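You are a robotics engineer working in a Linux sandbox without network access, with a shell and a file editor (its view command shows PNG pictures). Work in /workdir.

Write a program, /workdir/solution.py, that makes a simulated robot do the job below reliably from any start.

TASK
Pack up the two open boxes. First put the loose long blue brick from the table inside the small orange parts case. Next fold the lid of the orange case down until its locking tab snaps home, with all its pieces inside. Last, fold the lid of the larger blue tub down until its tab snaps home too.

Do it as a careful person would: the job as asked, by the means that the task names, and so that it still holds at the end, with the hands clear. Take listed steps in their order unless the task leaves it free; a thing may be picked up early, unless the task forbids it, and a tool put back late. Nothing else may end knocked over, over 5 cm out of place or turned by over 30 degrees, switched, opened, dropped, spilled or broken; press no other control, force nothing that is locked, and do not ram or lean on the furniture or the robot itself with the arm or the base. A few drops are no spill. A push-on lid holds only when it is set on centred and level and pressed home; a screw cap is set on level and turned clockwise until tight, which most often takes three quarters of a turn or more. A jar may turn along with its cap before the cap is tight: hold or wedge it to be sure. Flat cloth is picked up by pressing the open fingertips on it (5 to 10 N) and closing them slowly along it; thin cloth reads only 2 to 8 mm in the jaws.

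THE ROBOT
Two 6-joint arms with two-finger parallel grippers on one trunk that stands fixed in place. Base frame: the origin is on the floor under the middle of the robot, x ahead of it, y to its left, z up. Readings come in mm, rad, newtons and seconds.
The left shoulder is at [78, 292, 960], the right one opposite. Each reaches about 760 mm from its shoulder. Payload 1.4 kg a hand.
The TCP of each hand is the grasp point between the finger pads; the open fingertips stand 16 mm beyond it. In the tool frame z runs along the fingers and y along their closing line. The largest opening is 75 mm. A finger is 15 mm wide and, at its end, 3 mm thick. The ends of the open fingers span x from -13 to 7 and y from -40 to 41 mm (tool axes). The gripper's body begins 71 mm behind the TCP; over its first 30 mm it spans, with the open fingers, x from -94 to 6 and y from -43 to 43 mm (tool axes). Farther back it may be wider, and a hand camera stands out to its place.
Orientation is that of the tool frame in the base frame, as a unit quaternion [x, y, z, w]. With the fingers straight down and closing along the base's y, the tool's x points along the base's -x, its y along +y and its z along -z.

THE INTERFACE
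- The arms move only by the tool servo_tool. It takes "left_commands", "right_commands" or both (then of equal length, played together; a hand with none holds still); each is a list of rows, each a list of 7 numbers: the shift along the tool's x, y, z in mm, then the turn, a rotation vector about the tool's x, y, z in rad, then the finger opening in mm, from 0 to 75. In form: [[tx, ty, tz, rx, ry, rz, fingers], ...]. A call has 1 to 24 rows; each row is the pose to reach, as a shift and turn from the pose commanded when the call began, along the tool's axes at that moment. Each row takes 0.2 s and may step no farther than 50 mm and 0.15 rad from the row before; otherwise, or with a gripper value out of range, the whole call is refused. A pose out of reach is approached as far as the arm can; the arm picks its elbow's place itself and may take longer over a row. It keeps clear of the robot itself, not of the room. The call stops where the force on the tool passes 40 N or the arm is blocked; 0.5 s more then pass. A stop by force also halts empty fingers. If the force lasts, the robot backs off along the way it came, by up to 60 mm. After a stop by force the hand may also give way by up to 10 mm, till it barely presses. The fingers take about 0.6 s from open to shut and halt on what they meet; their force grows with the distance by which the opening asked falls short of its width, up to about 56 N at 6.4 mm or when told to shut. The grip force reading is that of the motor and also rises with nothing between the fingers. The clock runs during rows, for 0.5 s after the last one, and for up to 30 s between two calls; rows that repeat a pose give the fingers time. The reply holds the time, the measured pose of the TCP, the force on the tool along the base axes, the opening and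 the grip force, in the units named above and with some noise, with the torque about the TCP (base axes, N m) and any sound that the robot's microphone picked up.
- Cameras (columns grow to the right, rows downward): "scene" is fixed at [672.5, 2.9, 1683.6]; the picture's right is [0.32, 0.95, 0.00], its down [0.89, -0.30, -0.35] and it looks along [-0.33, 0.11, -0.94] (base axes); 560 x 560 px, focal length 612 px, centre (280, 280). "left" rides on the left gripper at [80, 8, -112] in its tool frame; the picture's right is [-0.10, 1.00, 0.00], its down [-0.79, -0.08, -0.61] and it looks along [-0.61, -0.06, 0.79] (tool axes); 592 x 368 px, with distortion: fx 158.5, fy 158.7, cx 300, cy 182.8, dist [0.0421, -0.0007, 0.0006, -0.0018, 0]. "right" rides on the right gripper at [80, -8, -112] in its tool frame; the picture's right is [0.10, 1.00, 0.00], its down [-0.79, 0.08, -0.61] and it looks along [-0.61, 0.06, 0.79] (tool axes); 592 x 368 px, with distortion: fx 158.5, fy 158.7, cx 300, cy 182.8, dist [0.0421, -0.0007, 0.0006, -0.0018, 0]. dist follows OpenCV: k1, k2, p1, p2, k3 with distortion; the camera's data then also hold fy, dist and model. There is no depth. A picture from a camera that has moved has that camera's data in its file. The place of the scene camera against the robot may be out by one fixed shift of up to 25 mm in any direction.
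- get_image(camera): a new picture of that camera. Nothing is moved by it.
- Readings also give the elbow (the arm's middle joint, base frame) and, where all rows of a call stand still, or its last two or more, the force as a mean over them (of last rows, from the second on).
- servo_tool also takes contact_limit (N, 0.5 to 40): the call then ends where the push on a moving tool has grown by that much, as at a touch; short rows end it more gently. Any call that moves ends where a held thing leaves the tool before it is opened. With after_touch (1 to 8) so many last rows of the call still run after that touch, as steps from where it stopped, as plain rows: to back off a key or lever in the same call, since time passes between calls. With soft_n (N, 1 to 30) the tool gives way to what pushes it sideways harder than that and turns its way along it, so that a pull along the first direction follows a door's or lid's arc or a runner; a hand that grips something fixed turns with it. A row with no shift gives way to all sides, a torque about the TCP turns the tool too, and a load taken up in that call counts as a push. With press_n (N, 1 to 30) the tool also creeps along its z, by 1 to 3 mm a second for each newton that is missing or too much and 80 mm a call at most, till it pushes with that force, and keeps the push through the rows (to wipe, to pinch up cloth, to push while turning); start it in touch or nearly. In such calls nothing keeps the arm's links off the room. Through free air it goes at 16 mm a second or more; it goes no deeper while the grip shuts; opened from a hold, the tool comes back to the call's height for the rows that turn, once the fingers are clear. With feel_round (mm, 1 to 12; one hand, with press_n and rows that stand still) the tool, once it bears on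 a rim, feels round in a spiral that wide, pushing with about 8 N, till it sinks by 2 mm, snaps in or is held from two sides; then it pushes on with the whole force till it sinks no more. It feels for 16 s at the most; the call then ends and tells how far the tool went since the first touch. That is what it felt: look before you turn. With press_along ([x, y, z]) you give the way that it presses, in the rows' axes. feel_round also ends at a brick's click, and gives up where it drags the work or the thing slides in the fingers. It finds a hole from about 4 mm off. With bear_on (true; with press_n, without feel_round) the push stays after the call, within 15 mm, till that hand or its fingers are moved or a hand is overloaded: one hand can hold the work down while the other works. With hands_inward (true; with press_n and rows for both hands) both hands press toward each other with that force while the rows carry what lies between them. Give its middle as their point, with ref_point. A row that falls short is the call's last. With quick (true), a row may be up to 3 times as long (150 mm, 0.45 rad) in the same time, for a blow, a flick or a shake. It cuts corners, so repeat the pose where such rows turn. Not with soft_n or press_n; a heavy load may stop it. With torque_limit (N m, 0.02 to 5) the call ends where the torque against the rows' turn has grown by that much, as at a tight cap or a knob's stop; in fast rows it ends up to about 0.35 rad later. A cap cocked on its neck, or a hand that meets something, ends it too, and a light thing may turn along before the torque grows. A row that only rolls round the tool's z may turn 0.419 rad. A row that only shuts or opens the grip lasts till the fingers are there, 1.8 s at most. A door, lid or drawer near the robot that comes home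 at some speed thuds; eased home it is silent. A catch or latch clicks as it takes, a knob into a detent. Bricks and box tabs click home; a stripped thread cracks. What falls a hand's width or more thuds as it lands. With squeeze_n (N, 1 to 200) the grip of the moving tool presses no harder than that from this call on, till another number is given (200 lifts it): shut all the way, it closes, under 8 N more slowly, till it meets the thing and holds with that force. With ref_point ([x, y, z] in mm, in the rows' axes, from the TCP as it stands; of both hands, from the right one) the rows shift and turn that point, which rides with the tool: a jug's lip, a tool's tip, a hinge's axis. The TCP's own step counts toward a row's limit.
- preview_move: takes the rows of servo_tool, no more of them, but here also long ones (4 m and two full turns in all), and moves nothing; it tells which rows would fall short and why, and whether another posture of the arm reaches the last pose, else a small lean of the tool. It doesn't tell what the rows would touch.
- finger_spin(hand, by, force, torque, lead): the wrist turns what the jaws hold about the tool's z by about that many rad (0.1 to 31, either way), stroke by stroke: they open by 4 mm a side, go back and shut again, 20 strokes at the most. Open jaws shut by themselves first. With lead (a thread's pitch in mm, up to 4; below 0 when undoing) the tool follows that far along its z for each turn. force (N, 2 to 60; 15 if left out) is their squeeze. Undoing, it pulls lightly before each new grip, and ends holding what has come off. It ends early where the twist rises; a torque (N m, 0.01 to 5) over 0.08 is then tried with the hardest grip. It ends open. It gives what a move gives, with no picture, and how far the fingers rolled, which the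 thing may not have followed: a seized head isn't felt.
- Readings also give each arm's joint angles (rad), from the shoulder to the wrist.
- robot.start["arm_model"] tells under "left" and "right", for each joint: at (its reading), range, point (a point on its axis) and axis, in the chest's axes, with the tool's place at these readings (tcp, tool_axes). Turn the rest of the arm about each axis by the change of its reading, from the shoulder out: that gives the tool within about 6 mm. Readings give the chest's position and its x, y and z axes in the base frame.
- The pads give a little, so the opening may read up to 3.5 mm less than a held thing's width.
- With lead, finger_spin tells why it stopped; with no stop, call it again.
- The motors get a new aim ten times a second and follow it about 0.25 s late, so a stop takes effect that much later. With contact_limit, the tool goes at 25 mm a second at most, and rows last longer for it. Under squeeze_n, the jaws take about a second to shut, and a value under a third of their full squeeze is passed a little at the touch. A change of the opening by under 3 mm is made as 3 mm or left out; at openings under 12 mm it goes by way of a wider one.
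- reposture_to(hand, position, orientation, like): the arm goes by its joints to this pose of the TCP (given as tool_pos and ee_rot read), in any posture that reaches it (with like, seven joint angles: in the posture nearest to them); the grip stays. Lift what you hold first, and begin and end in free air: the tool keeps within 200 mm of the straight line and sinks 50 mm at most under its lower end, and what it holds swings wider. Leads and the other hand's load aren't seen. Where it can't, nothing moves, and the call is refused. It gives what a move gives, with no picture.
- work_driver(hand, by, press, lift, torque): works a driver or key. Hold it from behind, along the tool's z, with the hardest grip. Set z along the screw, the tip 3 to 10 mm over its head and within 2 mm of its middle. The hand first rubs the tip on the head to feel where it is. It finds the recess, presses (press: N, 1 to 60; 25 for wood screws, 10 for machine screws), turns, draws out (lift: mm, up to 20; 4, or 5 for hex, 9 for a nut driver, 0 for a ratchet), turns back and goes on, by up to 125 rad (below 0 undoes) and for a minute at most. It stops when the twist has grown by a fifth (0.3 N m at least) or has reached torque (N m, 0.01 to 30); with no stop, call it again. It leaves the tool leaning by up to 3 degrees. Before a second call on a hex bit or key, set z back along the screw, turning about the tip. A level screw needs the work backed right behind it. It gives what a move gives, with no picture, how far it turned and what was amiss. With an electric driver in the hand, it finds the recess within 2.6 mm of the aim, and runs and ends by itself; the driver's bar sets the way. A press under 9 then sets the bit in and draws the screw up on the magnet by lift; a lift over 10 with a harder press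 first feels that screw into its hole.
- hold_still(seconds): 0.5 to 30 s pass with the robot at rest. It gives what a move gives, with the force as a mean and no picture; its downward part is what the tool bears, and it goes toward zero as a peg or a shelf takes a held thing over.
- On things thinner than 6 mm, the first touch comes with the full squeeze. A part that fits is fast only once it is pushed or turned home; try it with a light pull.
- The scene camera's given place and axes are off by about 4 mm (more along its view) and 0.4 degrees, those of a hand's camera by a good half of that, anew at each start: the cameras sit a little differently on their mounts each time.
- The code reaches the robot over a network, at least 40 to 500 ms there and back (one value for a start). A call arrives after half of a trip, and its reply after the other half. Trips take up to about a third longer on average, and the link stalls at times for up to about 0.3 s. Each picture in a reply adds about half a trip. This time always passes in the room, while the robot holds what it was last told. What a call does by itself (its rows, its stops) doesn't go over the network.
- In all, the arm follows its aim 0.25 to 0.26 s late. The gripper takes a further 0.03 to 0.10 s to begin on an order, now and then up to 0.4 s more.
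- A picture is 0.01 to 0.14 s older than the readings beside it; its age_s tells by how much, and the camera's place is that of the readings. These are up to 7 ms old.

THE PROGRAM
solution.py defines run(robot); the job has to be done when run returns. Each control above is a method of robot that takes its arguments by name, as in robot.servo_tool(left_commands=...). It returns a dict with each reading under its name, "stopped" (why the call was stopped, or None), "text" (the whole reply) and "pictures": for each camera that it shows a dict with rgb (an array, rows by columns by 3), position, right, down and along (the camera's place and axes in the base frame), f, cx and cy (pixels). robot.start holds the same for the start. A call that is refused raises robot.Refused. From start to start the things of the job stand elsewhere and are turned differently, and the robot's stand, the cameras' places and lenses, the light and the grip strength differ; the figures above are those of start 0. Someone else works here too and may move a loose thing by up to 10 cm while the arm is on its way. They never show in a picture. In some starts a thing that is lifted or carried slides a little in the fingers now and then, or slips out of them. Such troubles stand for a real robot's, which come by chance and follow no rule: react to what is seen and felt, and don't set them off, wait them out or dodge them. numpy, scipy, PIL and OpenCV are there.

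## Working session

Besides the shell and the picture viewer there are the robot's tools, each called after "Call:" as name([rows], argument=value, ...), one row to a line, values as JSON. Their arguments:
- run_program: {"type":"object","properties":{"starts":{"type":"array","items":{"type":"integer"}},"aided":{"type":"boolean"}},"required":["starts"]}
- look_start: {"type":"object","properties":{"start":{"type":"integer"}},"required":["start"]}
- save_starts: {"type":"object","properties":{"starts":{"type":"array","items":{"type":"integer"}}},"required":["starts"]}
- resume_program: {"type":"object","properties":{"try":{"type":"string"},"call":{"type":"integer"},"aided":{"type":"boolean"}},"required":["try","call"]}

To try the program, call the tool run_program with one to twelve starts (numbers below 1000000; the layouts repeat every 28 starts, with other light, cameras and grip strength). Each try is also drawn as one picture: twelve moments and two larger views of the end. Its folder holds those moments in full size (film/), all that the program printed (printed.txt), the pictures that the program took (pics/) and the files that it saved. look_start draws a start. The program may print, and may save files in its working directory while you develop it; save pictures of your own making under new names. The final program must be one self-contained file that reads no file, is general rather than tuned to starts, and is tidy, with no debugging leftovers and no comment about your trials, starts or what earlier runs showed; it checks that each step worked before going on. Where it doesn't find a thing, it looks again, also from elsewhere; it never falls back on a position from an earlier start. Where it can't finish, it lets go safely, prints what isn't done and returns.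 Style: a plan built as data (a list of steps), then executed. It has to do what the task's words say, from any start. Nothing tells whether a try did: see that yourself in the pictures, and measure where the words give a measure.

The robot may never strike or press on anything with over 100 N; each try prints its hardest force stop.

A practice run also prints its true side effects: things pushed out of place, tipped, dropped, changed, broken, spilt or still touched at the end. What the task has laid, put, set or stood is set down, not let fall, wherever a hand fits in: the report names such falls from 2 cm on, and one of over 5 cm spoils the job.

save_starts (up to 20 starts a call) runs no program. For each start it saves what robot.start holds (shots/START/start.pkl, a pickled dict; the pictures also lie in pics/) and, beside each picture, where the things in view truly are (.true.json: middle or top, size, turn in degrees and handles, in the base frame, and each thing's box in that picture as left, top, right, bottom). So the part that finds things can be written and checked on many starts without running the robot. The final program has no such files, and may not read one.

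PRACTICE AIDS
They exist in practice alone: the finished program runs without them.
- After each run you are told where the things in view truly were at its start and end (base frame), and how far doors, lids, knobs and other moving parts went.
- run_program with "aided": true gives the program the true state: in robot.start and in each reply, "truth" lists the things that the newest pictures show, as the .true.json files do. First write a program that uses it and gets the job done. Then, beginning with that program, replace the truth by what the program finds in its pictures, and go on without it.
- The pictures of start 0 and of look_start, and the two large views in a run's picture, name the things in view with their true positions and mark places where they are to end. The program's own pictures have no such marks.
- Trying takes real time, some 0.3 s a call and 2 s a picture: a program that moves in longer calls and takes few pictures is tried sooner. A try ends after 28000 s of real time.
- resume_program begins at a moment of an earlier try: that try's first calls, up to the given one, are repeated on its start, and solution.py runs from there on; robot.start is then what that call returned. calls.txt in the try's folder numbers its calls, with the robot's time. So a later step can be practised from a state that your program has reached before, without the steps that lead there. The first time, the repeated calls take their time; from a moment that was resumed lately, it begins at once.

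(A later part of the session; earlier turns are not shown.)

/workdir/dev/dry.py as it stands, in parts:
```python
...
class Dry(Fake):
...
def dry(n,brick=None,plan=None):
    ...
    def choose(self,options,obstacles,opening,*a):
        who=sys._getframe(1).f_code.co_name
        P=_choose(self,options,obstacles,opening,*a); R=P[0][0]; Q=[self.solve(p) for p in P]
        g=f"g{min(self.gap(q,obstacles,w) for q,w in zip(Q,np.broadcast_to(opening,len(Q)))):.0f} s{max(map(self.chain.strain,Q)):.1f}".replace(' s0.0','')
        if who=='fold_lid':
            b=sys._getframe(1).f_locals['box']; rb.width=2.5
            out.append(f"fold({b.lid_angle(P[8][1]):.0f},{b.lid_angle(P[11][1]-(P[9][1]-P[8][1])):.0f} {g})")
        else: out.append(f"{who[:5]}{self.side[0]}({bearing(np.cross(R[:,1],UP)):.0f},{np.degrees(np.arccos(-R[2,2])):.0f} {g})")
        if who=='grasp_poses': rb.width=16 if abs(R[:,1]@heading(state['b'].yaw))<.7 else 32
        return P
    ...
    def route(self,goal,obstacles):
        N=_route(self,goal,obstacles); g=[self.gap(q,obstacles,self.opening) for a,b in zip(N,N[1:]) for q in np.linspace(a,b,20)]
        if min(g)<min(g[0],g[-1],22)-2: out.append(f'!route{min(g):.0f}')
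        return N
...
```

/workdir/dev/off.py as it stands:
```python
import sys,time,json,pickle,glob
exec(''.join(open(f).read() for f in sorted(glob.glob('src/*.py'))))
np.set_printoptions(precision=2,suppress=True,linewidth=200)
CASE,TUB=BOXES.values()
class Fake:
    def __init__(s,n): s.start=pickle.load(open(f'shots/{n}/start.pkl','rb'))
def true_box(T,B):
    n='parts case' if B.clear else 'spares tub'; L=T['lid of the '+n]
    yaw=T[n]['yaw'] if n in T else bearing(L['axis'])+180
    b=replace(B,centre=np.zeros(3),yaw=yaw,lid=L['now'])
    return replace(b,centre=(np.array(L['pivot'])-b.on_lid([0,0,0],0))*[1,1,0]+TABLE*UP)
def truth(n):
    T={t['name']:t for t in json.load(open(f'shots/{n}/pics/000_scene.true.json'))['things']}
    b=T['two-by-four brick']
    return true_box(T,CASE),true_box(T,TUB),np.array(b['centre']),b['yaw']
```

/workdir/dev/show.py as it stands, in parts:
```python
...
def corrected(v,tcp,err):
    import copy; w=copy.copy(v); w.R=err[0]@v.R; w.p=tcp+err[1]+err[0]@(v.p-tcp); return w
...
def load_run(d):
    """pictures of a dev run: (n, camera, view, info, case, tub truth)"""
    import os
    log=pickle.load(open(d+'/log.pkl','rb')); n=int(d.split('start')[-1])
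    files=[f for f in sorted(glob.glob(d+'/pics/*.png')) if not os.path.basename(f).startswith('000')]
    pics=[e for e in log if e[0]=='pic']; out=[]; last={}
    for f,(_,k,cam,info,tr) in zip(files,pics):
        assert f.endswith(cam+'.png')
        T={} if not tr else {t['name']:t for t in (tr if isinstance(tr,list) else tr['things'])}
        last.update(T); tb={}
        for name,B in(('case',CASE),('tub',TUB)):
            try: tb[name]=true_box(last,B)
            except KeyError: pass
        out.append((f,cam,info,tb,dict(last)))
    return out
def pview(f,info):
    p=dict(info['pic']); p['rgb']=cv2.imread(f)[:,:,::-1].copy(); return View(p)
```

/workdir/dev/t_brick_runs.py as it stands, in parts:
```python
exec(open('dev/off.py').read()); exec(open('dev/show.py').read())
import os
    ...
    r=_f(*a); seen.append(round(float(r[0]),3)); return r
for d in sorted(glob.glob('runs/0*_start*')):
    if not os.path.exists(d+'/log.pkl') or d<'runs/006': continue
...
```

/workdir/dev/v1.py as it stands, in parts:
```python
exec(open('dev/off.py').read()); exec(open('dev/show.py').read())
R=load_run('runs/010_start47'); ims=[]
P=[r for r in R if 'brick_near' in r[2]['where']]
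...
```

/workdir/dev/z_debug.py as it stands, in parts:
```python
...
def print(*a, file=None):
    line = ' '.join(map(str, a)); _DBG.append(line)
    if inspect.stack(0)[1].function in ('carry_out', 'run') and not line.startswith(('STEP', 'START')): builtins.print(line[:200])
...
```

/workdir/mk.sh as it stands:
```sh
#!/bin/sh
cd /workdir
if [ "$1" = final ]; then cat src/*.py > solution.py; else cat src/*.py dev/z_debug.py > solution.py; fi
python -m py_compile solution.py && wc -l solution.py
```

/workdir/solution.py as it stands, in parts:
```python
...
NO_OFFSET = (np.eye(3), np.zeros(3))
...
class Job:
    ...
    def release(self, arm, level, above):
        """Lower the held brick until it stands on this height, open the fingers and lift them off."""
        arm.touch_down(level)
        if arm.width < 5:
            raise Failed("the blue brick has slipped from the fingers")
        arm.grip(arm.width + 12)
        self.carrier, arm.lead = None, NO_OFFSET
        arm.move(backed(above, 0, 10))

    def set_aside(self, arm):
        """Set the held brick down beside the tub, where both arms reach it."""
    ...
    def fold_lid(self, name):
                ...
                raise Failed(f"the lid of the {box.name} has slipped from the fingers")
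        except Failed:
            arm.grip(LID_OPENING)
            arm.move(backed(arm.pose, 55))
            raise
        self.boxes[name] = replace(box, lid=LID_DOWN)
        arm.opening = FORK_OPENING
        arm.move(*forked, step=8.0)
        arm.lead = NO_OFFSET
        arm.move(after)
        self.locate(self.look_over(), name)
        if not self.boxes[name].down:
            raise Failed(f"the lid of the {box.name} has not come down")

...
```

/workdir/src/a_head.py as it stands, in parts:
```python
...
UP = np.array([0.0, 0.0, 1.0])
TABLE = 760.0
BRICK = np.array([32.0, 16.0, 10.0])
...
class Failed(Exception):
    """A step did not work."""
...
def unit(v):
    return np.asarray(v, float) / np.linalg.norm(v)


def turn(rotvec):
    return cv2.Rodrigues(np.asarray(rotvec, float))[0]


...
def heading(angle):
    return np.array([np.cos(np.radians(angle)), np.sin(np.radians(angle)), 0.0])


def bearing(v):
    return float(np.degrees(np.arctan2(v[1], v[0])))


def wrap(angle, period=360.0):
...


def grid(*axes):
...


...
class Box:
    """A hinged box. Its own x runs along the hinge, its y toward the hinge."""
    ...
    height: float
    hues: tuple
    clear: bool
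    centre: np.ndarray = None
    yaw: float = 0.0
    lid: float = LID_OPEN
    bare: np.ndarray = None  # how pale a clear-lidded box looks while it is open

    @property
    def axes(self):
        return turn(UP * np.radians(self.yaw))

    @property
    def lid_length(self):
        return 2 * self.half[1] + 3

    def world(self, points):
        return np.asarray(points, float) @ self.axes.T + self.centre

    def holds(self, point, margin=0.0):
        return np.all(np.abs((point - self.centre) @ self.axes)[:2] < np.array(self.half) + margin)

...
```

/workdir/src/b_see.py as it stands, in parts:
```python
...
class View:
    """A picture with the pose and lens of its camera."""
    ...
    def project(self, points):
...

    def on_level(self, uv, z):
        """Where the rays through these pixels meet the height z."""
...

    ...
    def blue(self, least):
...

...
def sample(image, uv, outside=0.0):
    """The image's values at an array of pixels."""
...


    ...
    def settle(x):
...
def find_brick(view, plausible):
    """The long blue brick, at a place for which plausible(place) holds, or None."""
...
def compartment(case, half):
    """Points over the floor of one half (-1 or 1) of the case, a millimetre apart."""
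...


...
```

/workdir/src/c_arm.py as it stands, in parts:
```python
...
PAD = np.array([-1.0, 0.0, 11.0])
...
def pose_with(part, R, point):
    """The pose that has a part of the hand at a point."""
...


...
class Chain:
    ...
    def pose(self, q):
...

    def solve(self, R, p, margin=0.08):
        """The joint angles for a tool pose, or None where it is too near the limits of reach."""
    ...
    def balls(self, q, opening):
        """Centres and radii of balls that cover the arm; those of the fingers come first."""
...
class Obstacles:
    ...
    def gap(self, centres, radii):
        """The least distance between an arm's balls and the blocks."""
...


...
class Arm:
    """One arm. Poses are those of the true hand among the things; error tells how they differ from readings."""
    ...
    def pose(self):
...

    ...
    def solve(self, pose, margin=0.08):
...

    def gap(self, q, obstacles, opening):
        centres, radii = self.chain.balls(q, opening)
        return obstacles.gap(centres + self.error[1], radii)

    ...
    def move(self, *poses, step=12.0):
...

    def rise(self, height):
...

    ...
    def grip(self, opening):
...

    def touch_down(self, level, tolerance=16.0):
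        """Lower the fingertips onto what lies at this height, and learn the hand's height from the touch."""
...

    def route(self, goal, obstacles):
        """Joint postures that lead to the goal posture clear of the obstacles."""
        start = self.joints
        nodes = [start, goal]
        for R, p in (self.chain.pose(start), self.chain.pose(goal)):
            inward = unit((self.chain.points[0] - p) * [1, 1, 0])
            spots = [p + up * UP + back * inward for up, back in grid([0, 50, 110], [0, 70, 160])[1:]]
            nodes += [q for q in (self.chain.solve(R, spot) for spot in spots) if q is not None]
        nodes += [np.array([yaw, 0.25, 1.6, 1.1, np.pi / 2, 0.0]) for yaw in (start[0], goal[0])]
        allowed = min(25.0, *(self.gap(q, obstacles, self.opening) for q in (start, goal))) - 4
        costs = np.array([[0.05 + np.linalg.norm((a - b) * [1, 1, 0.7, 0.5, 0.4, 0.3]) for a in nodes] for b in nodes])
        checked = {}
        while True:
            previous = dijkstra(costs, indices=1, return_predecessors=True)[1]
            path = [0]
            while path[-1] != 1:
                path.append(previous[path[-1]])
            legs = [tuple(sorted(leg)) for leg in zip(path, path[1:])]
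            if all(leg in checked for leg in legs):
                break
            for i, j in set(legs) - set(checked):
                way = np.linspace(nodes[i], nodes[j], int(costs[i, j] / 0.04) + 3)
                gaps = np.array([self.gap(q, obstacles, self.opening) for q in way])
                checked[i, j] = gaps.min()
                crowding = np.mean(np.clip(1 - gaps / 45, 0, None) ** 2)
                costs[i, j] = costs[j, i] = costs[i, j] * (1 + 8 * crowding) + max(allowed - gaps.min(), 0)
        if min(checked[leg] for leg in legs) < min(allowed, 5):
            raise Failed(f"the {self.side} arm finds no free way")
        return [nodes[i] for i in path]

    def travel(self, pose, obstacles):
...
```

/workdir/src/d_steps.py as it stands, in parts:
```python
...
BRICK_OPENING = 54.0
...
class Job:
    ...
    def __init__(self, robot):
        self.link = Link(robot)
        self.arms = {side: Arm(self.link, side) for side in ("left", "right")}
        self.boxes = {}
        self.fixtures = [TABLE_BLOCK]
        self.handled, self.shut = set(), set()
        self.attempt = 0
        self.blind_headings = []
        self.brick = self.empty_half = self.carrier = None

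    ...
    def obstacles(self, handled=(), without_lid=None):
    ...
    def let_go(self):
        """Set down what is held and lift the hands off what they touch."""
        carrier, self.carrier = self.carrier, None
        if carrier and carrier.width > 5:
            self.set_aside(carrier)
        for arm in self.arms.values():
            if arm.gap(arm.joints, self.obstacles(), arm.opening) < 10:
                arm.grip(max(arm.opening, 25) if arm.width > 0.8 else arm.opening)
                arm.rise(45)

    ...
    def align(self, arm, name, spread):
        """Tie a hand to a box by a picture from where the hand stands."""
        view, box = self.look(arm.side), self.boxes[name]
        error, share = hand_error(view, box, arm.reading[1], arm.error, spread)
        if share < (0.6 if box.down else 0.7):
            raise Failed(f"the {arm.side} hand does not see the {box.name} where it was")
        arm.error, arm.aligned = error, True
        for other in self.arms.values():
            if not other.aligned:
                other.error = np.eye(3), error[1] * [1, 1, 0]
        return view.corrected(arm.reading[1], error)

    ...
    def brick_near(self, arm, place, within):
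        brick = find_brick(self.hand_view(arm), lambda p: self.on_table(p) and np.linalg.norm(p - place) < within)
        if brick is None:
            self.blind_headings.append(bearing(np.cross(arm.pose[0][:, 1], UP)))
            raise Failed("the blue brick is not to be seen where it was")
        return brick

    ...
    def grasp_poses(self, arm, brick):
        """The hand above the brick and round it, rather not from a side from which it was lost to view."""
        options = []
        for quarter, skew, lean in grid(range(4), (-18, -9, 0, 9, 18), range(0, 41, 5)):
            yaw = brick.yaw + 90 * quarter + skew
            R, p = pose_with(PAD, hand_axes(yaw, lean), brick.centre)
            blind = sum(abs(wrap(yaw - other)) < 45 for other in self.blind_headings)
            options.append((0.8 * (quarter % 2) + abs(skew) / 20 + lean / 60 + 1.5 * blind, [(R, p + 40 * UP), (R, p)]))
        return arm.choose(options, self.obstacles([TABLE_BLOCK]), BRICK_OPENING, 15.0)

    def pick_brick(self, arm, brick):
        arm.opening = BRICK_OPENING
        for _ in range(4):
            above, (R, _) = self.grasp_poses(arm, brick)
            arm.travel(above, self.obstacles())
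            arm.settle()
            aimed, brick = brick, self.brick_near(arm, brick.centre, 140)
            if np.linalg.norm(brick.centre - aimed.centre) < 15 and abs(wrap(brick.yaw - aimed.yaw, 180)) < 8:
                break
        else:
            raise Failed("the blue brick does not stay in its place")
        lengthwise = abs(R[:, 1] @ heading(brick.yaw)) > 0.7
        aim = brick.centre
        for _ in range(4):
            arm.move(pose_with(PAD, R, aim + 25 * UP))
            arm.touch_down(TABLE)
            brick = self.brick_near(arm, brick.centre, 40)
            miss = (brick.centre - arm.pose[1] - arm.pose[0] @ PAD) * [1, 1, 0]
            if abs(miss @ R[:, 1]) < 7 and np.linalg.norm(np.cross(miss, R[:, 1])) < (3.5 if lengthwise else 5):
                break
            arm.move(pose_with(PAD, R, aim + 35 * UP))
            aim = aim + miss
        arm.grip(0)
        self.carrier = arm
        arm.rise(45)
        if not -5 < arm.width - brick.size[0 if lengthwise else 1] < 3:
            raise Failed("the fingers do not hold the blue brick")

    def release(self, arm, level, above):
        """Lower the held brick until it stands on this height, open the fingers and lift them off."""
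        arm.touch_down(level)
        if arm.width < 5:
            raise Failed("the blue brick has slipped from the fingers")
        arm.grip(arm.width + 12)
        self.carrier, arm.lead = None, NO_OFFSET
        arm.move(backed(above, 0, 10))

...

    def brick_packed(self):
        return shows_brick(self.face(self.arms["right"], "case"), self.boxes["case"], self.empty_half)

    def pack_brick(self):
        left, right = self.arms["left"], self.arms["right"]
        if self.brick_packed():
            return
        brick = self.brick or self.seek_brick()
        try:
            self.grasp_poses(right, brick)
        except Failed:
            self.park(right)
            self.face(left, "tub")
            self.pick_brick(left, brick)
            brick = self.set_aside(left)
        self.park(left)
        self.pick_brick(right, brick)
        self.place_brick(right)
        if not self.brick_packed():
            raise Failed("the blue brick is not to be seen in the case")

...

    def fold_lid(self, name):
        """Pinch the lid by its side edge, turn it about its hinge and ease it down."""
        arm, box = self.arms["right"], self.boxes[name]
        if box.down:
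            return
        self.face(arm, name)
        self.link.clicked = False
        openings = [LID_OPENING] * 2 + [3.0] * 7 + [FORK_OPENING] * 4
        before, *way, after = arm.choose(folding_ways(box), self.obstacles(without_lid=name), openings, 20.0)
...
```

View /workdir/v/g.jpg

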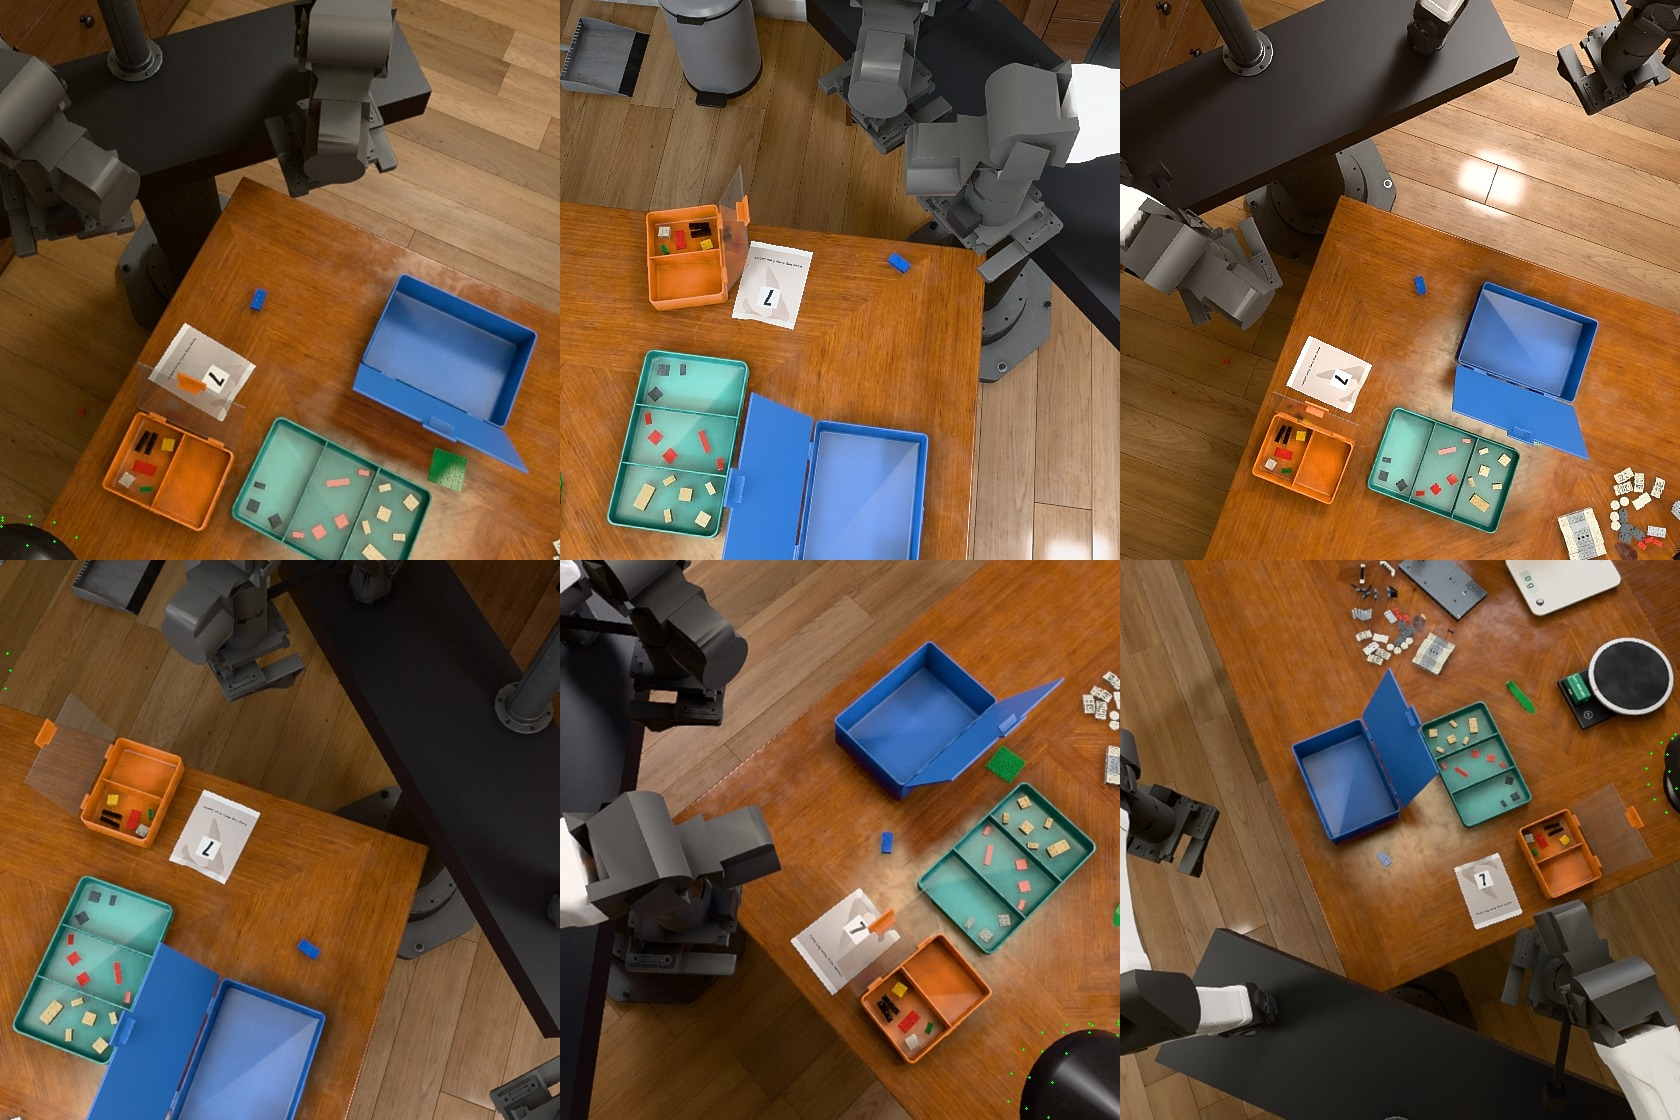

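```bash
cd /workdir && cat > dev/carry.py <<'E'
# path of the carried brick against the table's edges, in the tub's frame
__name__='x'
exec(open('dev/dry.py').read())
import io,contextlib
def corner():
    v=View(Fake(0).start['pictures']['scene']); tub=truth(0)[1]
    return ((v.on_level(np.array([[246.,178.],[50,480],[540,325]]),TABLE)-tub.centre)@tub.axes)[:,:2]
print(corner())
(cx,cy)=corner()[0]
_assume=Arm.assume; paths=[]
def assume(self,goal,obstacles):
    if sys._getframe(2).f_code.co_name in('place_brick','carry'):
        N=self.route(goal,obstacles) if not hasattr(self,'last_nodes') else None
        _d=self.drive
        def drive(poses,step): paths.append((np.array([p for R,p in poses]),min(self.gap(self.chain.solve(R,p,0.0),obstacles,16) for R,p in poses),len(N))); _d(poses,step)
        self.drive=drive; _assume(self,goal,obstacles); del self.drive
    else: _assume(self,goal,obstacles)
Arm.assume=assume
ims=[]
for n in range(28):
    paths.clear()
    with contextlib.redirect_stdout(io.StringIO()) as o: dry(n,plan=2)
    case,tub,c,yaw=truth(n); P,g,k=paths[0]; L=(P-tub.centre)@tub.axes
    print(n,f'yaw{case.yaw:5.0f} edge {min((cx-L[:,0]).min(),(L[:,1]-cy).min()):4.0f} top {P[:,2].max()-TABLE:4.0f} gap {g:3.0f} n{k}','FAILED'*('FAILED' in o.getvalue()),end=' | ' if n%2<1 else '\n')
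E
python dev/carry.py
```

```text
[[ 409.1  -151.38]
 [ 432.49  410.07]
 [-123.58 -125.6 ]]
0 yaw   48 edge  -59 top  202 gap  23 n3  | 1 yaw -127 edge   46 top  112 gap  26 n3 
2 yaw -125 edge   78 top  110 gap  25 n3  | 3 yaw -135 edge   67 top   78 gap  13 n2 
4 yaw -124 edge   62 top  112 gap  24 n3  | 5 yaw -147 edge   27 top  128 gap  38 n3 
6 yaw   60 edge  -75 top  202 gap  22 n4  | 7 yaw -135 edge   68 top   78 gap  14 n2 
8 yaw -135 edge   67 top   78 gap  14 n2  | 9 yaw -135 edge   66 top  111 gap  13 n3 
10 yaw -135 edge   67 top  112 gap  11 n3  | 11 yaw -136 edge   67 top  171 gap  32 n3 
12 yaw   44 edge  -70 top  202 gap  28 n4  | 13 yaw -135 edge   67 top  171 gap  13 n3 
14 yaw   39 edge  -74 top  202 gap  21 n4  | 15 yaw   44 edge  -95 top  202 gap  16 n3 
16 yaw -135 edge   38 top  171 gap  30 n3  | 17 yaw -135 edge   66 top  170 gap  13 n3 
18 yaw   56 edge  -55 top  202 gap  24 n3  | 19 yaw   41 edge  -45 top  202 gap  24 n4 
20 yaw -135 edge   43 top  172 gap  11 n3  | 21 yaw   35 edge  -72 top  202 gap  32 n4 
22 yaw -135 edge   66 top   78 gap  13 n2  | 23 yaw -135 edge   66 top   78 gap  13 n2 
24 yaw -135 edge   67 top   78 gap  11 n2  | 25 yaw -135 edge   67 top  112 gap  11 n3 
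26 yaw -135 edge   68 top  171 gap  17 n3  | 27 yaw -132 edge   72 top  112 gap  25 n3 
```

```bash
cd /workdir && cp -r src /tmp/src_bak && python - <<'E'
from dev.ed import *
s=open(C).read()
i=s.index('    def route(self, goal, obstacles):'); j=s.index('        checked = {}')
s=s[:i]+'''    def waypoints(self, start, goal):
        """Postures to pass through, and what it costs to use each.

        What the hand holds is kept low and over the line between the two ends, and so over the table.
        """
        (R0, p0), (R1, p1) = self.chain.pose(start), self.chain.pose(goal)
        poses = []
        for R, p in ((R0, p0), (R1, p1)):
            inward = unit((self.chain.points[0] - p) * [1, 1, 0])
            poses += [(R, p + up * UP + back * inward) for up, back in grid([0, 50, 110], [0, 70, 160])[1:]]
        if self.holds:
            poses += [(R1, p0 + (p1 - p0) * part + up * UP) for part, up in grid([0, 0.3, 0.6, 0.85], [50, 100, 150])]
        nodes = [start, goal, *(q for q in (self.chain.solve(*pose) for pose in poses) if q is not None)]
        nodes += [np.array([yaw, 0.25, 1.6, 1.1, np.pi / 2, 0.0]) for yaw in (start[0], goal[0])]
        places = np.array([self.chain.pose(q)[1] for q in nodes]) - p0
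        astray = np.abs(places @ heading(bearing(p1 - p0) + 90))
        return nodes, self.holds * (astray / 100 + np.abs(places[:, 2]) / 1000)

    def route(self, goal, obstacles):
        """Joint postures that lead to the goal posture clear of the obstacles."""
        nodes, tolls = self.waypoints(self.joints, goal)
        allowed = min(25.0, *(self.gap(q, obstacles, self.opening) for q in nodes[:2])) - 4
        costs = tolls + tolls[:, None]
        costs += [[0.05 + np.linalg.norm((a - b) * [1, 1, 0.7, 0.5, 0.4, 0.3]) for a in nodes] for b in nodes]
'''+s[j:]
open(C,'w').write(s)
sub(C,'''    @property
    def tip(self):''','''    @property
    def holds(self):
        return self.opening == 0 and self.width > 5

    @property
    def tip(self):''')
E
python dev/carry.py
```

```text
[[ 409.1  -151.38]
 [ 432.49  410.07]
 [-123.58 -125.6 ]]
0 yaw   48 edge  127 top  221 gap  19 n3  | 1 yaw -127 edge   61 top  126 gap  28 n3 
2 yaw -125 edge   78 top  125 gap  28 n3  | 3 yaw -135 edge   67 top   78 gap  13 n2 
4 yaw -124 edge   62 top  122 gap  24 n3  | 5 yaw -147 edge   27 top  125 gap  38 n3 
6 yaw   60 edge   53 top  221 gap  20 n3  | 7 yaw -135 edge   68 top   78 gap  14 n2 
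8 yaw -135 edge   67 top   78 gap  14 n2  | 9 yaw -135 edge   66 top  116 gap  13 n3 
10 yaw -135 edge   67 top   78 gap  11 n2  | 11 yaw -136 edge   88 top  125 gap  33 n3 
12 yaw   44 edge   73 top  221 gap  28 n4  | 13 yaw -135 edge   67 top  121 gap  13 n3 
14 yaw   39 edge  141 top  221 gap  23 n4  | 15 yaw   44 edge  119 top  220 gap  18 n4 
16 yaw -135 edge   38 top  121 gap  30 n3  | 17 yaw -135 edge   66 top  121 gap  13 n3 
18 yaw   56 edge   83 top  221 gap  21 n3  | 19 yaw   41 edge  -45 top  202 gap  28 n5 
20 yaw -135 edge   65 top  116 gap  11 n3  | 21 yaw   35 edge  121 top  221 gap  23 n4 
22 yaw -135 edge   66 top   78 gap  13 n2  | 23 yaw -135 edge   66 top   78 gap  13 n2 
24 yaw -135 edge   67 top   78 gap  11 n2  | 25 yaw -135 edge   67 top   78 gap  11 n2 
26 yaw -135 edge   68 top  121 gap  17 n3  | 27 yaw -132 edge   72 top  125 gap  25 n3 
```

```bash
cd /workdir && python - <<'E'
from dev.ed import *
sub(C,'''    def gap(self, q, obstacles, opening):
        centres, radii = self.chain.balls(q, opening)
''','''    def gap(self, q, obstacles, opening=None):
        """The arm's clearance in a posture: with this opening, or else as it is now, with what it holds."""
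        centres, radii = self.chain.balls(q, self.opening if opening is None else opening)
        if opening is None and self.holds:
            radii[:2] = np.linalg.norm(BRICK) / 2
''')
sub(C,'''*(self.gap(q, obstacles, self.opening) for q in nodes[:2])''','''*(self.gap(q, obstacles) for q in nodes[:2])''')
sub(C,'''[self.gap(q, obstacles, self.opening) for q in way]''','''[self.gap(q, obstacles) for q in way]''')
sub(C,'''[50, 100, 150])]''','''[60, 120, 180])]''')
sub(D,'''arm.gap(arm.joints, self.obstacles(), arm.opening) < 10''','''arm.gap(arm.joints, self.obstacles()) < 10''')
sub('dev/carry.py','obstacles,16)','obstacles)')
E
python dev/carry.py
```

```text
[[ 409.1  -151.38]
 [ 432.49  410.07]
 [-123.58 -125.6 ]]
0 yaw   48 edge  129 top  251 gap  26 n3  | 1 yaw -127 edge   61 top  136 gap  26 n3 
2 yaw -125 edge   78 top  135 gap  24 n3  | 3 yaw -135 edge   67 top  131 gap  13 n3 
4 yaw -124 edge   62 top  132 gap  24 n3  | 5 yaw -147 edge   27 top  135 gap  26 n3 
6 yaw   60 edge   54 top  251 gap  24 n3  | 7 yaw -135 edge   68 top  135 gap  14 n3 
8 yaw -135 edge   67 top  131 gap  14 n3  | 9 yaw -135 edge   66 top  131 gap  13 n3 
10 yaw -135 edge   67 top  131 gap  11 n3  | 11 yaw -136 edge   88 top  135 gap  26 n3 
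12 yaw   44 edge   60 top  246 gap  24 n4  | 13 yaw -135 edge   67 top  131 gap  13 n3 
14 yaw   39 edge   81 top  246 gap  24 n5  | 15 yaw   44 edge  119 top  250 gap  17 n3 
16 yaw -135 edge   38 top  136 gap  26 n3  | 17 yaw -135 edge   66 top  131 gap  13 n3 
18 yaw   56 edge   85 top  251 gap  27 n3  | 19 yaw   41 edge  -45 top  202 gap  27 n6 
20 yaw -135 edge   65 top  186 gap  11 n3  | 21 yaw   35 edge   61 top  246 gap  24 n5 
22 yaw -135 edge   66 top  111 gap  13 n3  | 23 yaw -135 edge   66 top  131 gap  13 n3 
24 yaw -135 edge   67 top  131 gap  11 n3  | 25 yaw -135 edge   67 top  131 gap  11 n3 
26 yaw -135 edge   68 top  131 gap  17 n3  | 27 yaw -132 edge   72 top  135 gap  25 n3 
```

```bash
cd /workdir && cat > /tmp/l19.py <<'E'
__name__='x'
exec(open('dev/dry.py').read())
_r=_route
def _route(self,goal,ob):
    N=_r(self,goal,ob)
    if self.holds:
        for q in N: print('node',self.chain.pose(q)[1],q,round(self.gap(q,ob)))
        nodes,t=self.waypoints(self.joints,goal)
        for q,c in zip(nodes,t): print('   ',self.chain.pose(q)[1],round(c,2),round(self.gap(q,ob)))
    return N
for n in (19,21): dry(n,plan=2)
E
python /tmp/l19.py | cut -c1-150
```

```text
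node [541.2   -1.64 820.48] [0.64 0.91 1.23 0.42 1.99 0.56] 27
node [405.24 -85.99 930.5 ] [0.67 0.18 1.92 0.49 2.01 0.6 ] 105
node [ 397.84 -262.18  961.64] [0.11 0.25 1.6  1.1  1.57 0.  ] 89
node [ 559.04 -221.64  947.01] [ 0.1   0.67  1.09  0.94  1.28 -0.55] 44
node [ 615.15 -179.42  894.53] [ 0.17  1.03  0.67  0.99  1.31 -0.48] 38
node [ 628.18 -210.73  837.02] [ 0.11  1.09  0.77  0.84  1.28 -0.54] 27
    [541.2   -1.64 820.48] 0.0 27
    [ 628.18 -210.73  837.02] 0.02 27
    [481.73 -38.57 820.5 ] 0.69 35
    [405.24 -85.99 820.5 ] 1.58 35
    [541.23  -1.69 870.5 ] 0.05 40
    [481.73 -38.57 870.5 ] 0.74 85
    [405.24 -85.99 870.5 ] 1.63 85
    [541.23  -1.69 930.5 ] 0.11 38
    [481.73 -38.57 930.5 ] 0.8 88
    [405.24 -85.99 930.5 ] 1.69 105
    [ 559.04 -221.64  837.01] 0.7 9
    [ 470.13 -235.6   837.01] 1.57 6
    [ 559.04 -221.64  887.01] 0.75 30
    [ 470.13 -235.6   887.01] 1.62 4
    [ 559.04 -221.64  947.01] 0.81 44
    [ 470.13 -235.6   947.01] 1.68 26
    [541.23  -1.69 880.48] 0.06 23
    [567.32 -64.42 885.44] 0.06 21
    [567.32 -64.42 945.44] 0.12 37
    [ 593.41 -127.15  890.4 ] 0.07 -13
    [ 615.15 -179.42  894.53] 0.07 38
    [333.24 -97.7  961.64] 2.43 162
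    [ 397.84 -262.18  961.64] 2.47 89
19 44s cpu4 peerr(45,50 g46) graspr(-3,40 g18) placer(41,30 g10 s0.1)
node [412.03  33.15 821.37] [0.72 1.05 0.86 1.17 1.63 0.78] 32
node [ 469.02  -24.91 1006.23] [ 0.59  0.72  0.76  1.23  1.56 -0.02] 91
node [ 534.22 -177.9   947.56] [ 0.23  0.65  1.1   0.98  1.41 -0.35] 54
node [ 573.51 -131.39  895.13] [ 0.3   0.92  0.85  0.96  1.44 -0.28] 30
node [ 602.02 -160.45  837.56] [ 0.23  1.06  0.81  0.86  1.41 -0.35] 27
    [412.03  33.15 821.37] 0.0 32
    [ 602.02 -160.45  837.56] 0.02 27
    [361.18 -14.95 821.37] 0.7 32
    [295.83 -76.82 821.37] 1.6 32
    [412.02  33.17 871.37] 0.05 76
    [361.18 -14.95 871.37] 0.75 71
    [295.83 -76.82 871.37] 1.65 82
    [361.18 -14.95 931.37] 0.81 112
    [295.83 -76.82 931.37] 1.71 128
    [ 534.22 -177.9   837.56] 0.62 20
    [ 447.07 -200.35  837.56] 1.4 19
    [ 602.01 -160.43  887.56] 0.07 18
    [ 534.22 -177.9   887.56] 0.67 41
    [ 447.07 -200.35  887.56] 1.45 29
    [ 534.22 -177.9   947.56] 0.73 54
    [ 447.07 -200.35  947.56] 1.51 49
    [412.02  33.17 881.37] 0.06 94
    [412.02  33.17 941.37] 0.12 135
    [ 412.02   33.17 1001.37] 0.18 153
    [469.02 -24.91 886.23] 0.06 46
    [469.02 -24.91 946.23] 0.12 57
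    [ 469.02  -24.91 1006.23] 0.18 91
    [526.01 -82.99 891.09] 0.07 -15
    [526.01 -82.99 951.09] 0.13 3
    [ 573.51 -131.39  895.13] 0.07 30
    [316.66 -77.15 961.71] 1.59 134
    [ 390.86 -221.91  961.71] 2.08 94
21 41s cpu1 peerr(45,40 g60) graspr(-4,5 g64) placer(35,25 g14)
```

```bash
cd /workdir && python - <<'E'
from dev.ed import *
sub(C,'''            poses += [(R1, p0 + (p1 - p0) * part + up * UP) for part, up in grid([0, 0.3, 0.6, 0.85], [60, 120, 180])]
''','''            for part, up, lean in grid([0, 0.3, 0.6, 0.85], [60, 120, 170], [0, 0.3]):
                poses.append((turn(lean * np.cross(UP, inward)) @ R1, p0 + (p1 - p0) * part + up * UP))
''')
E
python dev/carry.py
```

```text
[[ 409.1  -151.38]
 [ 432.49  410.07]
 [-123.58 -125.6 ]]
0 yaw   48 edge  126 top  245 gap  27 n4  | 1 yaw -127 edge   61 top  136 gap  26 n3 
2 yaw -125 edge   78 top  191 gap  26 n3  | 3 yaw -135 edge   67 top  131 gap  13 n3 
4 yaw -124 edge   62 top  132 gap  24 n3  | 5 yaw -147 edge   27 top  135 gap  26 n3 
6 yaw   60 edge   55 top  241 gap  27 n4  | 7 yaw -135 edge   68 top  135 gap  14 n3 
8 yaw -135 edge   67 top  131 gap  14 n3  | 9 yaw -135 edge   66 top  131 gap  13 n3 
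10 yaw -135 edge   67 top  131 gap  11 n3  | 11 yaw -136 edge   88 top  135 gap  26 n3 
12 yaw   44 edge   73 top  241 gap  27 n4  | 13 yaw -135 edge   67 top  131 gap  13 n3 
14 yaw   39 edge  141 top  245 gap  25 n5  | 15 yaw   44 edge  122 top  243 gap  15 n3 
16 yaw -135 edge   38 top  136 gap  26 n3  | 17 yaw -135 edge   66 top  131 gap  13 n3 
18 yaw   56 edge   85 top  241 gap  22 n3  | 19 yaw   41 edge  154 top  240 gap  27 n4 
20 yaw -135 edge   65 top  186 gap  11 n3  | 21 yaw   35 edge  121 top  245 gap  27 n4 
22 yaw -135 edge   66 top  111 gap  13 n3  | 23 yaw -135 edge   66 top  131 gap  13 n3 
24 yaw -135 edge   67 top  131 gap  11 n3  | 25 yaw -135 edge   67 top  131 gap  11 n3 
26 yaw -135 edge   68 top  131 gap  17 n3  | 27 yaw -132 edge   72 top  135 gap  25 n3 
```

```bash
cd /workdir && cat > /tmp/ph.py <<'E'
exec(open('dev/off.py').read()); exec(open('dev/show.py').read())
import os,re
for d in sorted(glob.glob('runs/0*_start*')):
    if not os.path.exists(d+'/log.pkl') or d<'runs/010': continue
    pics=load_run(d); o=[]
    errs=[[float(x) for x in re.findall(r'-?\d+\.?\d*',l)][:6] for l in open(d+'/debug.txt') if 'hand_error' in l]; k=0
    for f,cam,info,tb,T in pics:
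        boxes={n:Box(**b) for n,b in info['boxes'].items()}
        if 'align' in info['where']:
            e=np.array(errs[k]); k+=1
            if 'brick_packed' in info['where']:
                v=pview(f,info).corrected(info['reading'][1],(turn(np.radians(e[:3])),e[3:]))
                o.append('case'+str([[int(sample(np.float32(v.blue(l)),v.project(compartment(boxes['case'],h))).sum()) for l in(0,.4)] for h in(-1,1)]).replace(' ',''))
        elif cam=='scene' and 'fold_lid' in info['where']:
            b=find_brick(pview(f,info),lambda p:150<p[0]<760 and abs(p[1])<500 and not any(b.holds(p) for b in boxes.values()))
            o.append('table:'+(str(b.centre[:2]) if b else '-'))
    print(d[5:],*o)
E
python /tmp/ph.py
```

```text
010_start31 case[[0,0],[0,0]] case[[0,0],[582,413]] table:- table:-
010_start34 case[[0,0],[0,0]] case[[0,0],[539,328]] table:- table:-
010_start40 case[[0,0],[0,0]] case[[0,0],[516,338]] table:- table:-
010_start44 case[[0,0],[0,0]] case[[0,0],[567,318]] table:- table:-
010_start46 case[[0,0],[0,0]] case[[0,0],[602,405]] table:- table:-
010_start47 case[[0,0],[0,0]] case[[0,0],[0,0]] case[[0,0],[576,360]] table:- table:-
010_start49 case[[0,0],[0,0]] case[[0,0],[522,350]] table:- table:-
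010_start55 case[[0,0],[0,0]] case[[0,0],[447,321]] table:- table:-
011_start21 case[[0,0],[0,0]] case[[0,0],[0,0]] case[[0,0],[404,226]] table:- table:-
011_start23 case[[0,0],[0,0]] case[[0,0],[0,0]] case[[0,0],[0,0]] case[[0,0],[494,367]] table:- table:-
011_start25 case[[0,0],[0,0]] case[[0,0],[487,384]] table:- table:-
011_start27 case[[0,0],[0,0]] case[[0,0],[0,0]] case[[0,0],[0,0]] case[[0,0],[553,417]] table:- table:-
011_start45 case[[0,0],[0,0]] case[[0,0],[311,223]] table:- table:-
011_start73 case[[0,0],[0,0]] case[[0,0],[420,316]] table:- table:-
```

```bash
cd /workdir && python - <<'E'
from dev.ed import *
sub(D,'''            self.blind_headings.append(bearing(np.cross(arm.pose[0][:, 1], UP)))
''','')
sub(D,'self.blind_headings = []','self.failed_headings = []')
sub(D,'''rather not from a side from which it was lost to view."""''','''rather not from a side that has failed."""''')
sub(D,'''            blind = sum(abs(wrap(yaw - other)) < 45 for other in self.blind_headings)
            options.append((0.8 * (quarter % 2) + abs(skew) / 20 + lean / 60 + 1.5 * blind, [(R, p + 40 * UP), (R, p)]))
''','''            failures = sum(abs(wrap(yaw - other)) < 45 for other in self.failed_headings)
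            cost = 0.8 * (quarter % 2) + abs(skew) / 20 + lean / 60 + 1.5 * failures
            options.append((cost, [(R, p + 40 * UP), (R, p)]))
''')
s=open(D).read()
i=s.index('    def pick_brick(self, arm, brick):'); j=s.index('    def release(')
s=s[:i]+'''    def hover(self, arm, brick):
        """Bring the open hand above the brick, following it if it is moved. Gives the hand's axes and the brick."""
        arm.opening = BRICK_OPENING
        for _ in range(4):
            above, _ = self.grasp_poses(arm, brick)
            arm.travel(above, self.obstacles())
            arm.settle()
            aimed, brick = brick, self.brick_near(arm, brick.centre, 140)
            if np.linalg.norm(brick.centre - aimed.centre) < 15 and abs(wrap(brick.yaw - aimed.yaw, 180)) < 8:
                return above[0], brick
        raise Failed("the blue brick does not stay in its place")

    def grasp(self, arm, R, brick):
        """Set the fingertips on the table round the brick, grip it and lift it."""
        lengthwise = abs(R[:, 1] @ heading(brick.yaw)) > 0.7
        aim = brick.centre
        for _ in range(4):
            arm.move(pose_with(PAD, R, aim + 25 * UP))
            arm.touch_down(TABLE)
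            brick = self.brick_near(arm, brick.centre, 40)
            miss = (brick.centre - arm.pose[1] - arm.pose[0] @ PAD) * [1, 1, 0]
            if abs(miss @ R[:, 1]) < 7 and np.linalg.norm(np.cross(miss, R[:, 1])) < (3.5 if lengthwise else 5):
                break
            arm.move(pose_with(PAD, R, aim + 35 * UP))
            aim = aim + miss
        else:
            raise Failed("the fingers do not get round the blue brick")
        arm.grip(0)
        arm.rise(45)
        if not -5 < arm.width - brick.size[0 if lengthwise else 1] < 3:
            raise Failed("the fingers do not hold the blue brick")

    def pick_brick(self, arm, brick):
        try:
            self.grasp(arm, *self.hover(arm, brick))
        except Failed:
            self.failed_headings.append(bearing(np.cross(arm.pose[0][:, 1], UP)))
            raise

'''+s[j:]
open(D,'w').write(s)
sub(D,'''        if self.brick_packed():
            return
        brick =''','''        if self.brick_packed() and not self.brick:
            return
        brick =''')
E
grep -n carrier src/*.py; grep -n 'def let_go' -A14 src/d_steps.py; for d in runs/01[01]_*; do echo -n "$(grep -c 'PIC.*brick_near' $d/debug.txt) "; done
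```

```text
src/d_steps.py:47:        self.brick = self.empty_half = self.carrier = None
src/d_steps.py:70:        carrier, self.carrier = self.carrier, None
src/d_steps.py:71:        if carrier and carrier.width > 5:
src/d_steps.py:72:            self.set_aside(carrier)
src/d_steps.py:220:        self.carrier, arm.lead = None, NO_OFFSET
68:    def let_go(self):
69-        """Set down what is held and lift the hands off what they touch."""
70-        carrier, self.carrier = self.carrier, None
71-        if carrier and carrier.width > 5:
72-            self.set_aside(carrier)
73-        for arm in self.arms.values():
74-            if arm.gap(arm.joints, self.obstacles()) < 10:
75-                arm.grip(max(arm.opening, 25) if arm.width > 0.8 else arm.opening)
76-                arm.rise(45)
77-
78-    def clear_hands(self):
79-        self.let_go()
80-        for arm in self.arms.values():
81-            self.park(arm)
82-
2 3 2 3 2 4 2 2 4 7 4 11 4 3 
```

```bash
cd /workdir && python - <<'E'
from dev.ed import *
sub(D,'self.brick = self.empty_half = self.carrier = None','self.brick = self.empty_half = None')
sub(D,'''        carrier, self.carrier = self.carrier, None
        if carrier and carrier.width > 5:
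            self.set_aside(carrier)
        for arm in self.arms.values():
''','''        for arm in self.arms.values():
            if arm.holds:
                self.set_aside(arm)
''')
sub(D,'''        self.carrier, arm.lead = None, NO_OFFSET
''','''        arm.lead = NO_OFFSET
''')
sub(D,'''        if arm.width < 5:
            raise Failed("the blue brick has slipped''','''        if not arm.holds:
            raise Failed("the blue brick has slipped''')
sub('dev/dry.py',"if who=='grasp_poses': rb.width","if who=='press_lid' or self.side=='left' and who=='peer': rb.width=0\n        if who=='grasp_poses': rb.width")
E
python dev/dry.py 2>&1 | grep -c 'F40$'; python dev/dry.py 0 6 15 19 | cut -c1-200; ./mk.sh final; python -m pyflakes solution.py 2>&1 | head; awk 'length>125' solution.py | wc -l; python - <<'E'
import re,ast
s=open('/workdir/solution.py').read()
names={n.name for n in ast.walk(ast.parse(s)) if isinstance(n,(ast.FunctionDef,ast.ClassDef))}|set(re.findall(r'^([A-Z_]+) =',s,re.M))
print([n for n in names if len(re.findall(r'\b'+n+r'\b',s))<2])
print([l.strip() for l in s.split('\n') if '#' in l and '----' not in l])
E
```

```text
28
0 129s cpu7 peerr(45,40 g65) graspr(141,0 g56) placer(48,30 g10) fold(30,18 g20 s0.5) pressr(-0,30 g25) F40 fold(30,12 g19) pressl(5,15 g77) F40
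6 124s cpu5 peerr(45,30 g60) graspr(103,0 g78) placer(60,25 g14 s0.1) !route19 fold(60,12 g17 s0.6) pressr(9,30 g24) F40 fold(30,12 g19) pressl(1,20 g77) F40
15 125s cpu6 peerr(45,40 g51) graspr(-13,40 g30) placer(44,40 g7 s0.2) !route15 fold(55,12 g16 s0.1) pressr(-10,35 g31) F40 fold(30,12 g18) pressl(-3,25 g76 s0.1) F40
19 128s cpu5 peerr(45,50 g46) graspr(-3,40 g18) placer(41,30 g10 s0.1) fold(40,18 g23 s0.5) pressr(-11,30 g28) F40 fold(30,12 g19) pressl(-8,20 g77) F40
1251 solution.py
python3.13: No module named pyflakes
3
['run']
['bare: np.ndarray = None  # how pale a clear-lidded box looks while it is open', 'STRIPS = np.arange(48.0, -49.0, -8.0)  # across the case, from its hinge to its front', 'for least in (0.3, 0.1, -0.05):  # glare may leave the brick pale', 'if self.was_stopped:  # a stop under load leaves the command off the reading', 'VIEWPOINTS = {"right": [(45, 0), (15, 30), (65, 15)],  # the heading and extra distance from which', '"left": [(-40, 30), (-10, 0), (10, 15)]}  # a hand looks at a box, try by try', 'if box.down and name not in self.shut:  # until it is latched, the lid may stand ajar', 'if not self.link.clicked:  # the jolt of the snap itself may stop the arm', '# what is to be done, the action, its arguments, how often it may be tried']
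```

```bash
cd /workdir && ./mk.sh
```

```text
1324 solution.py
```

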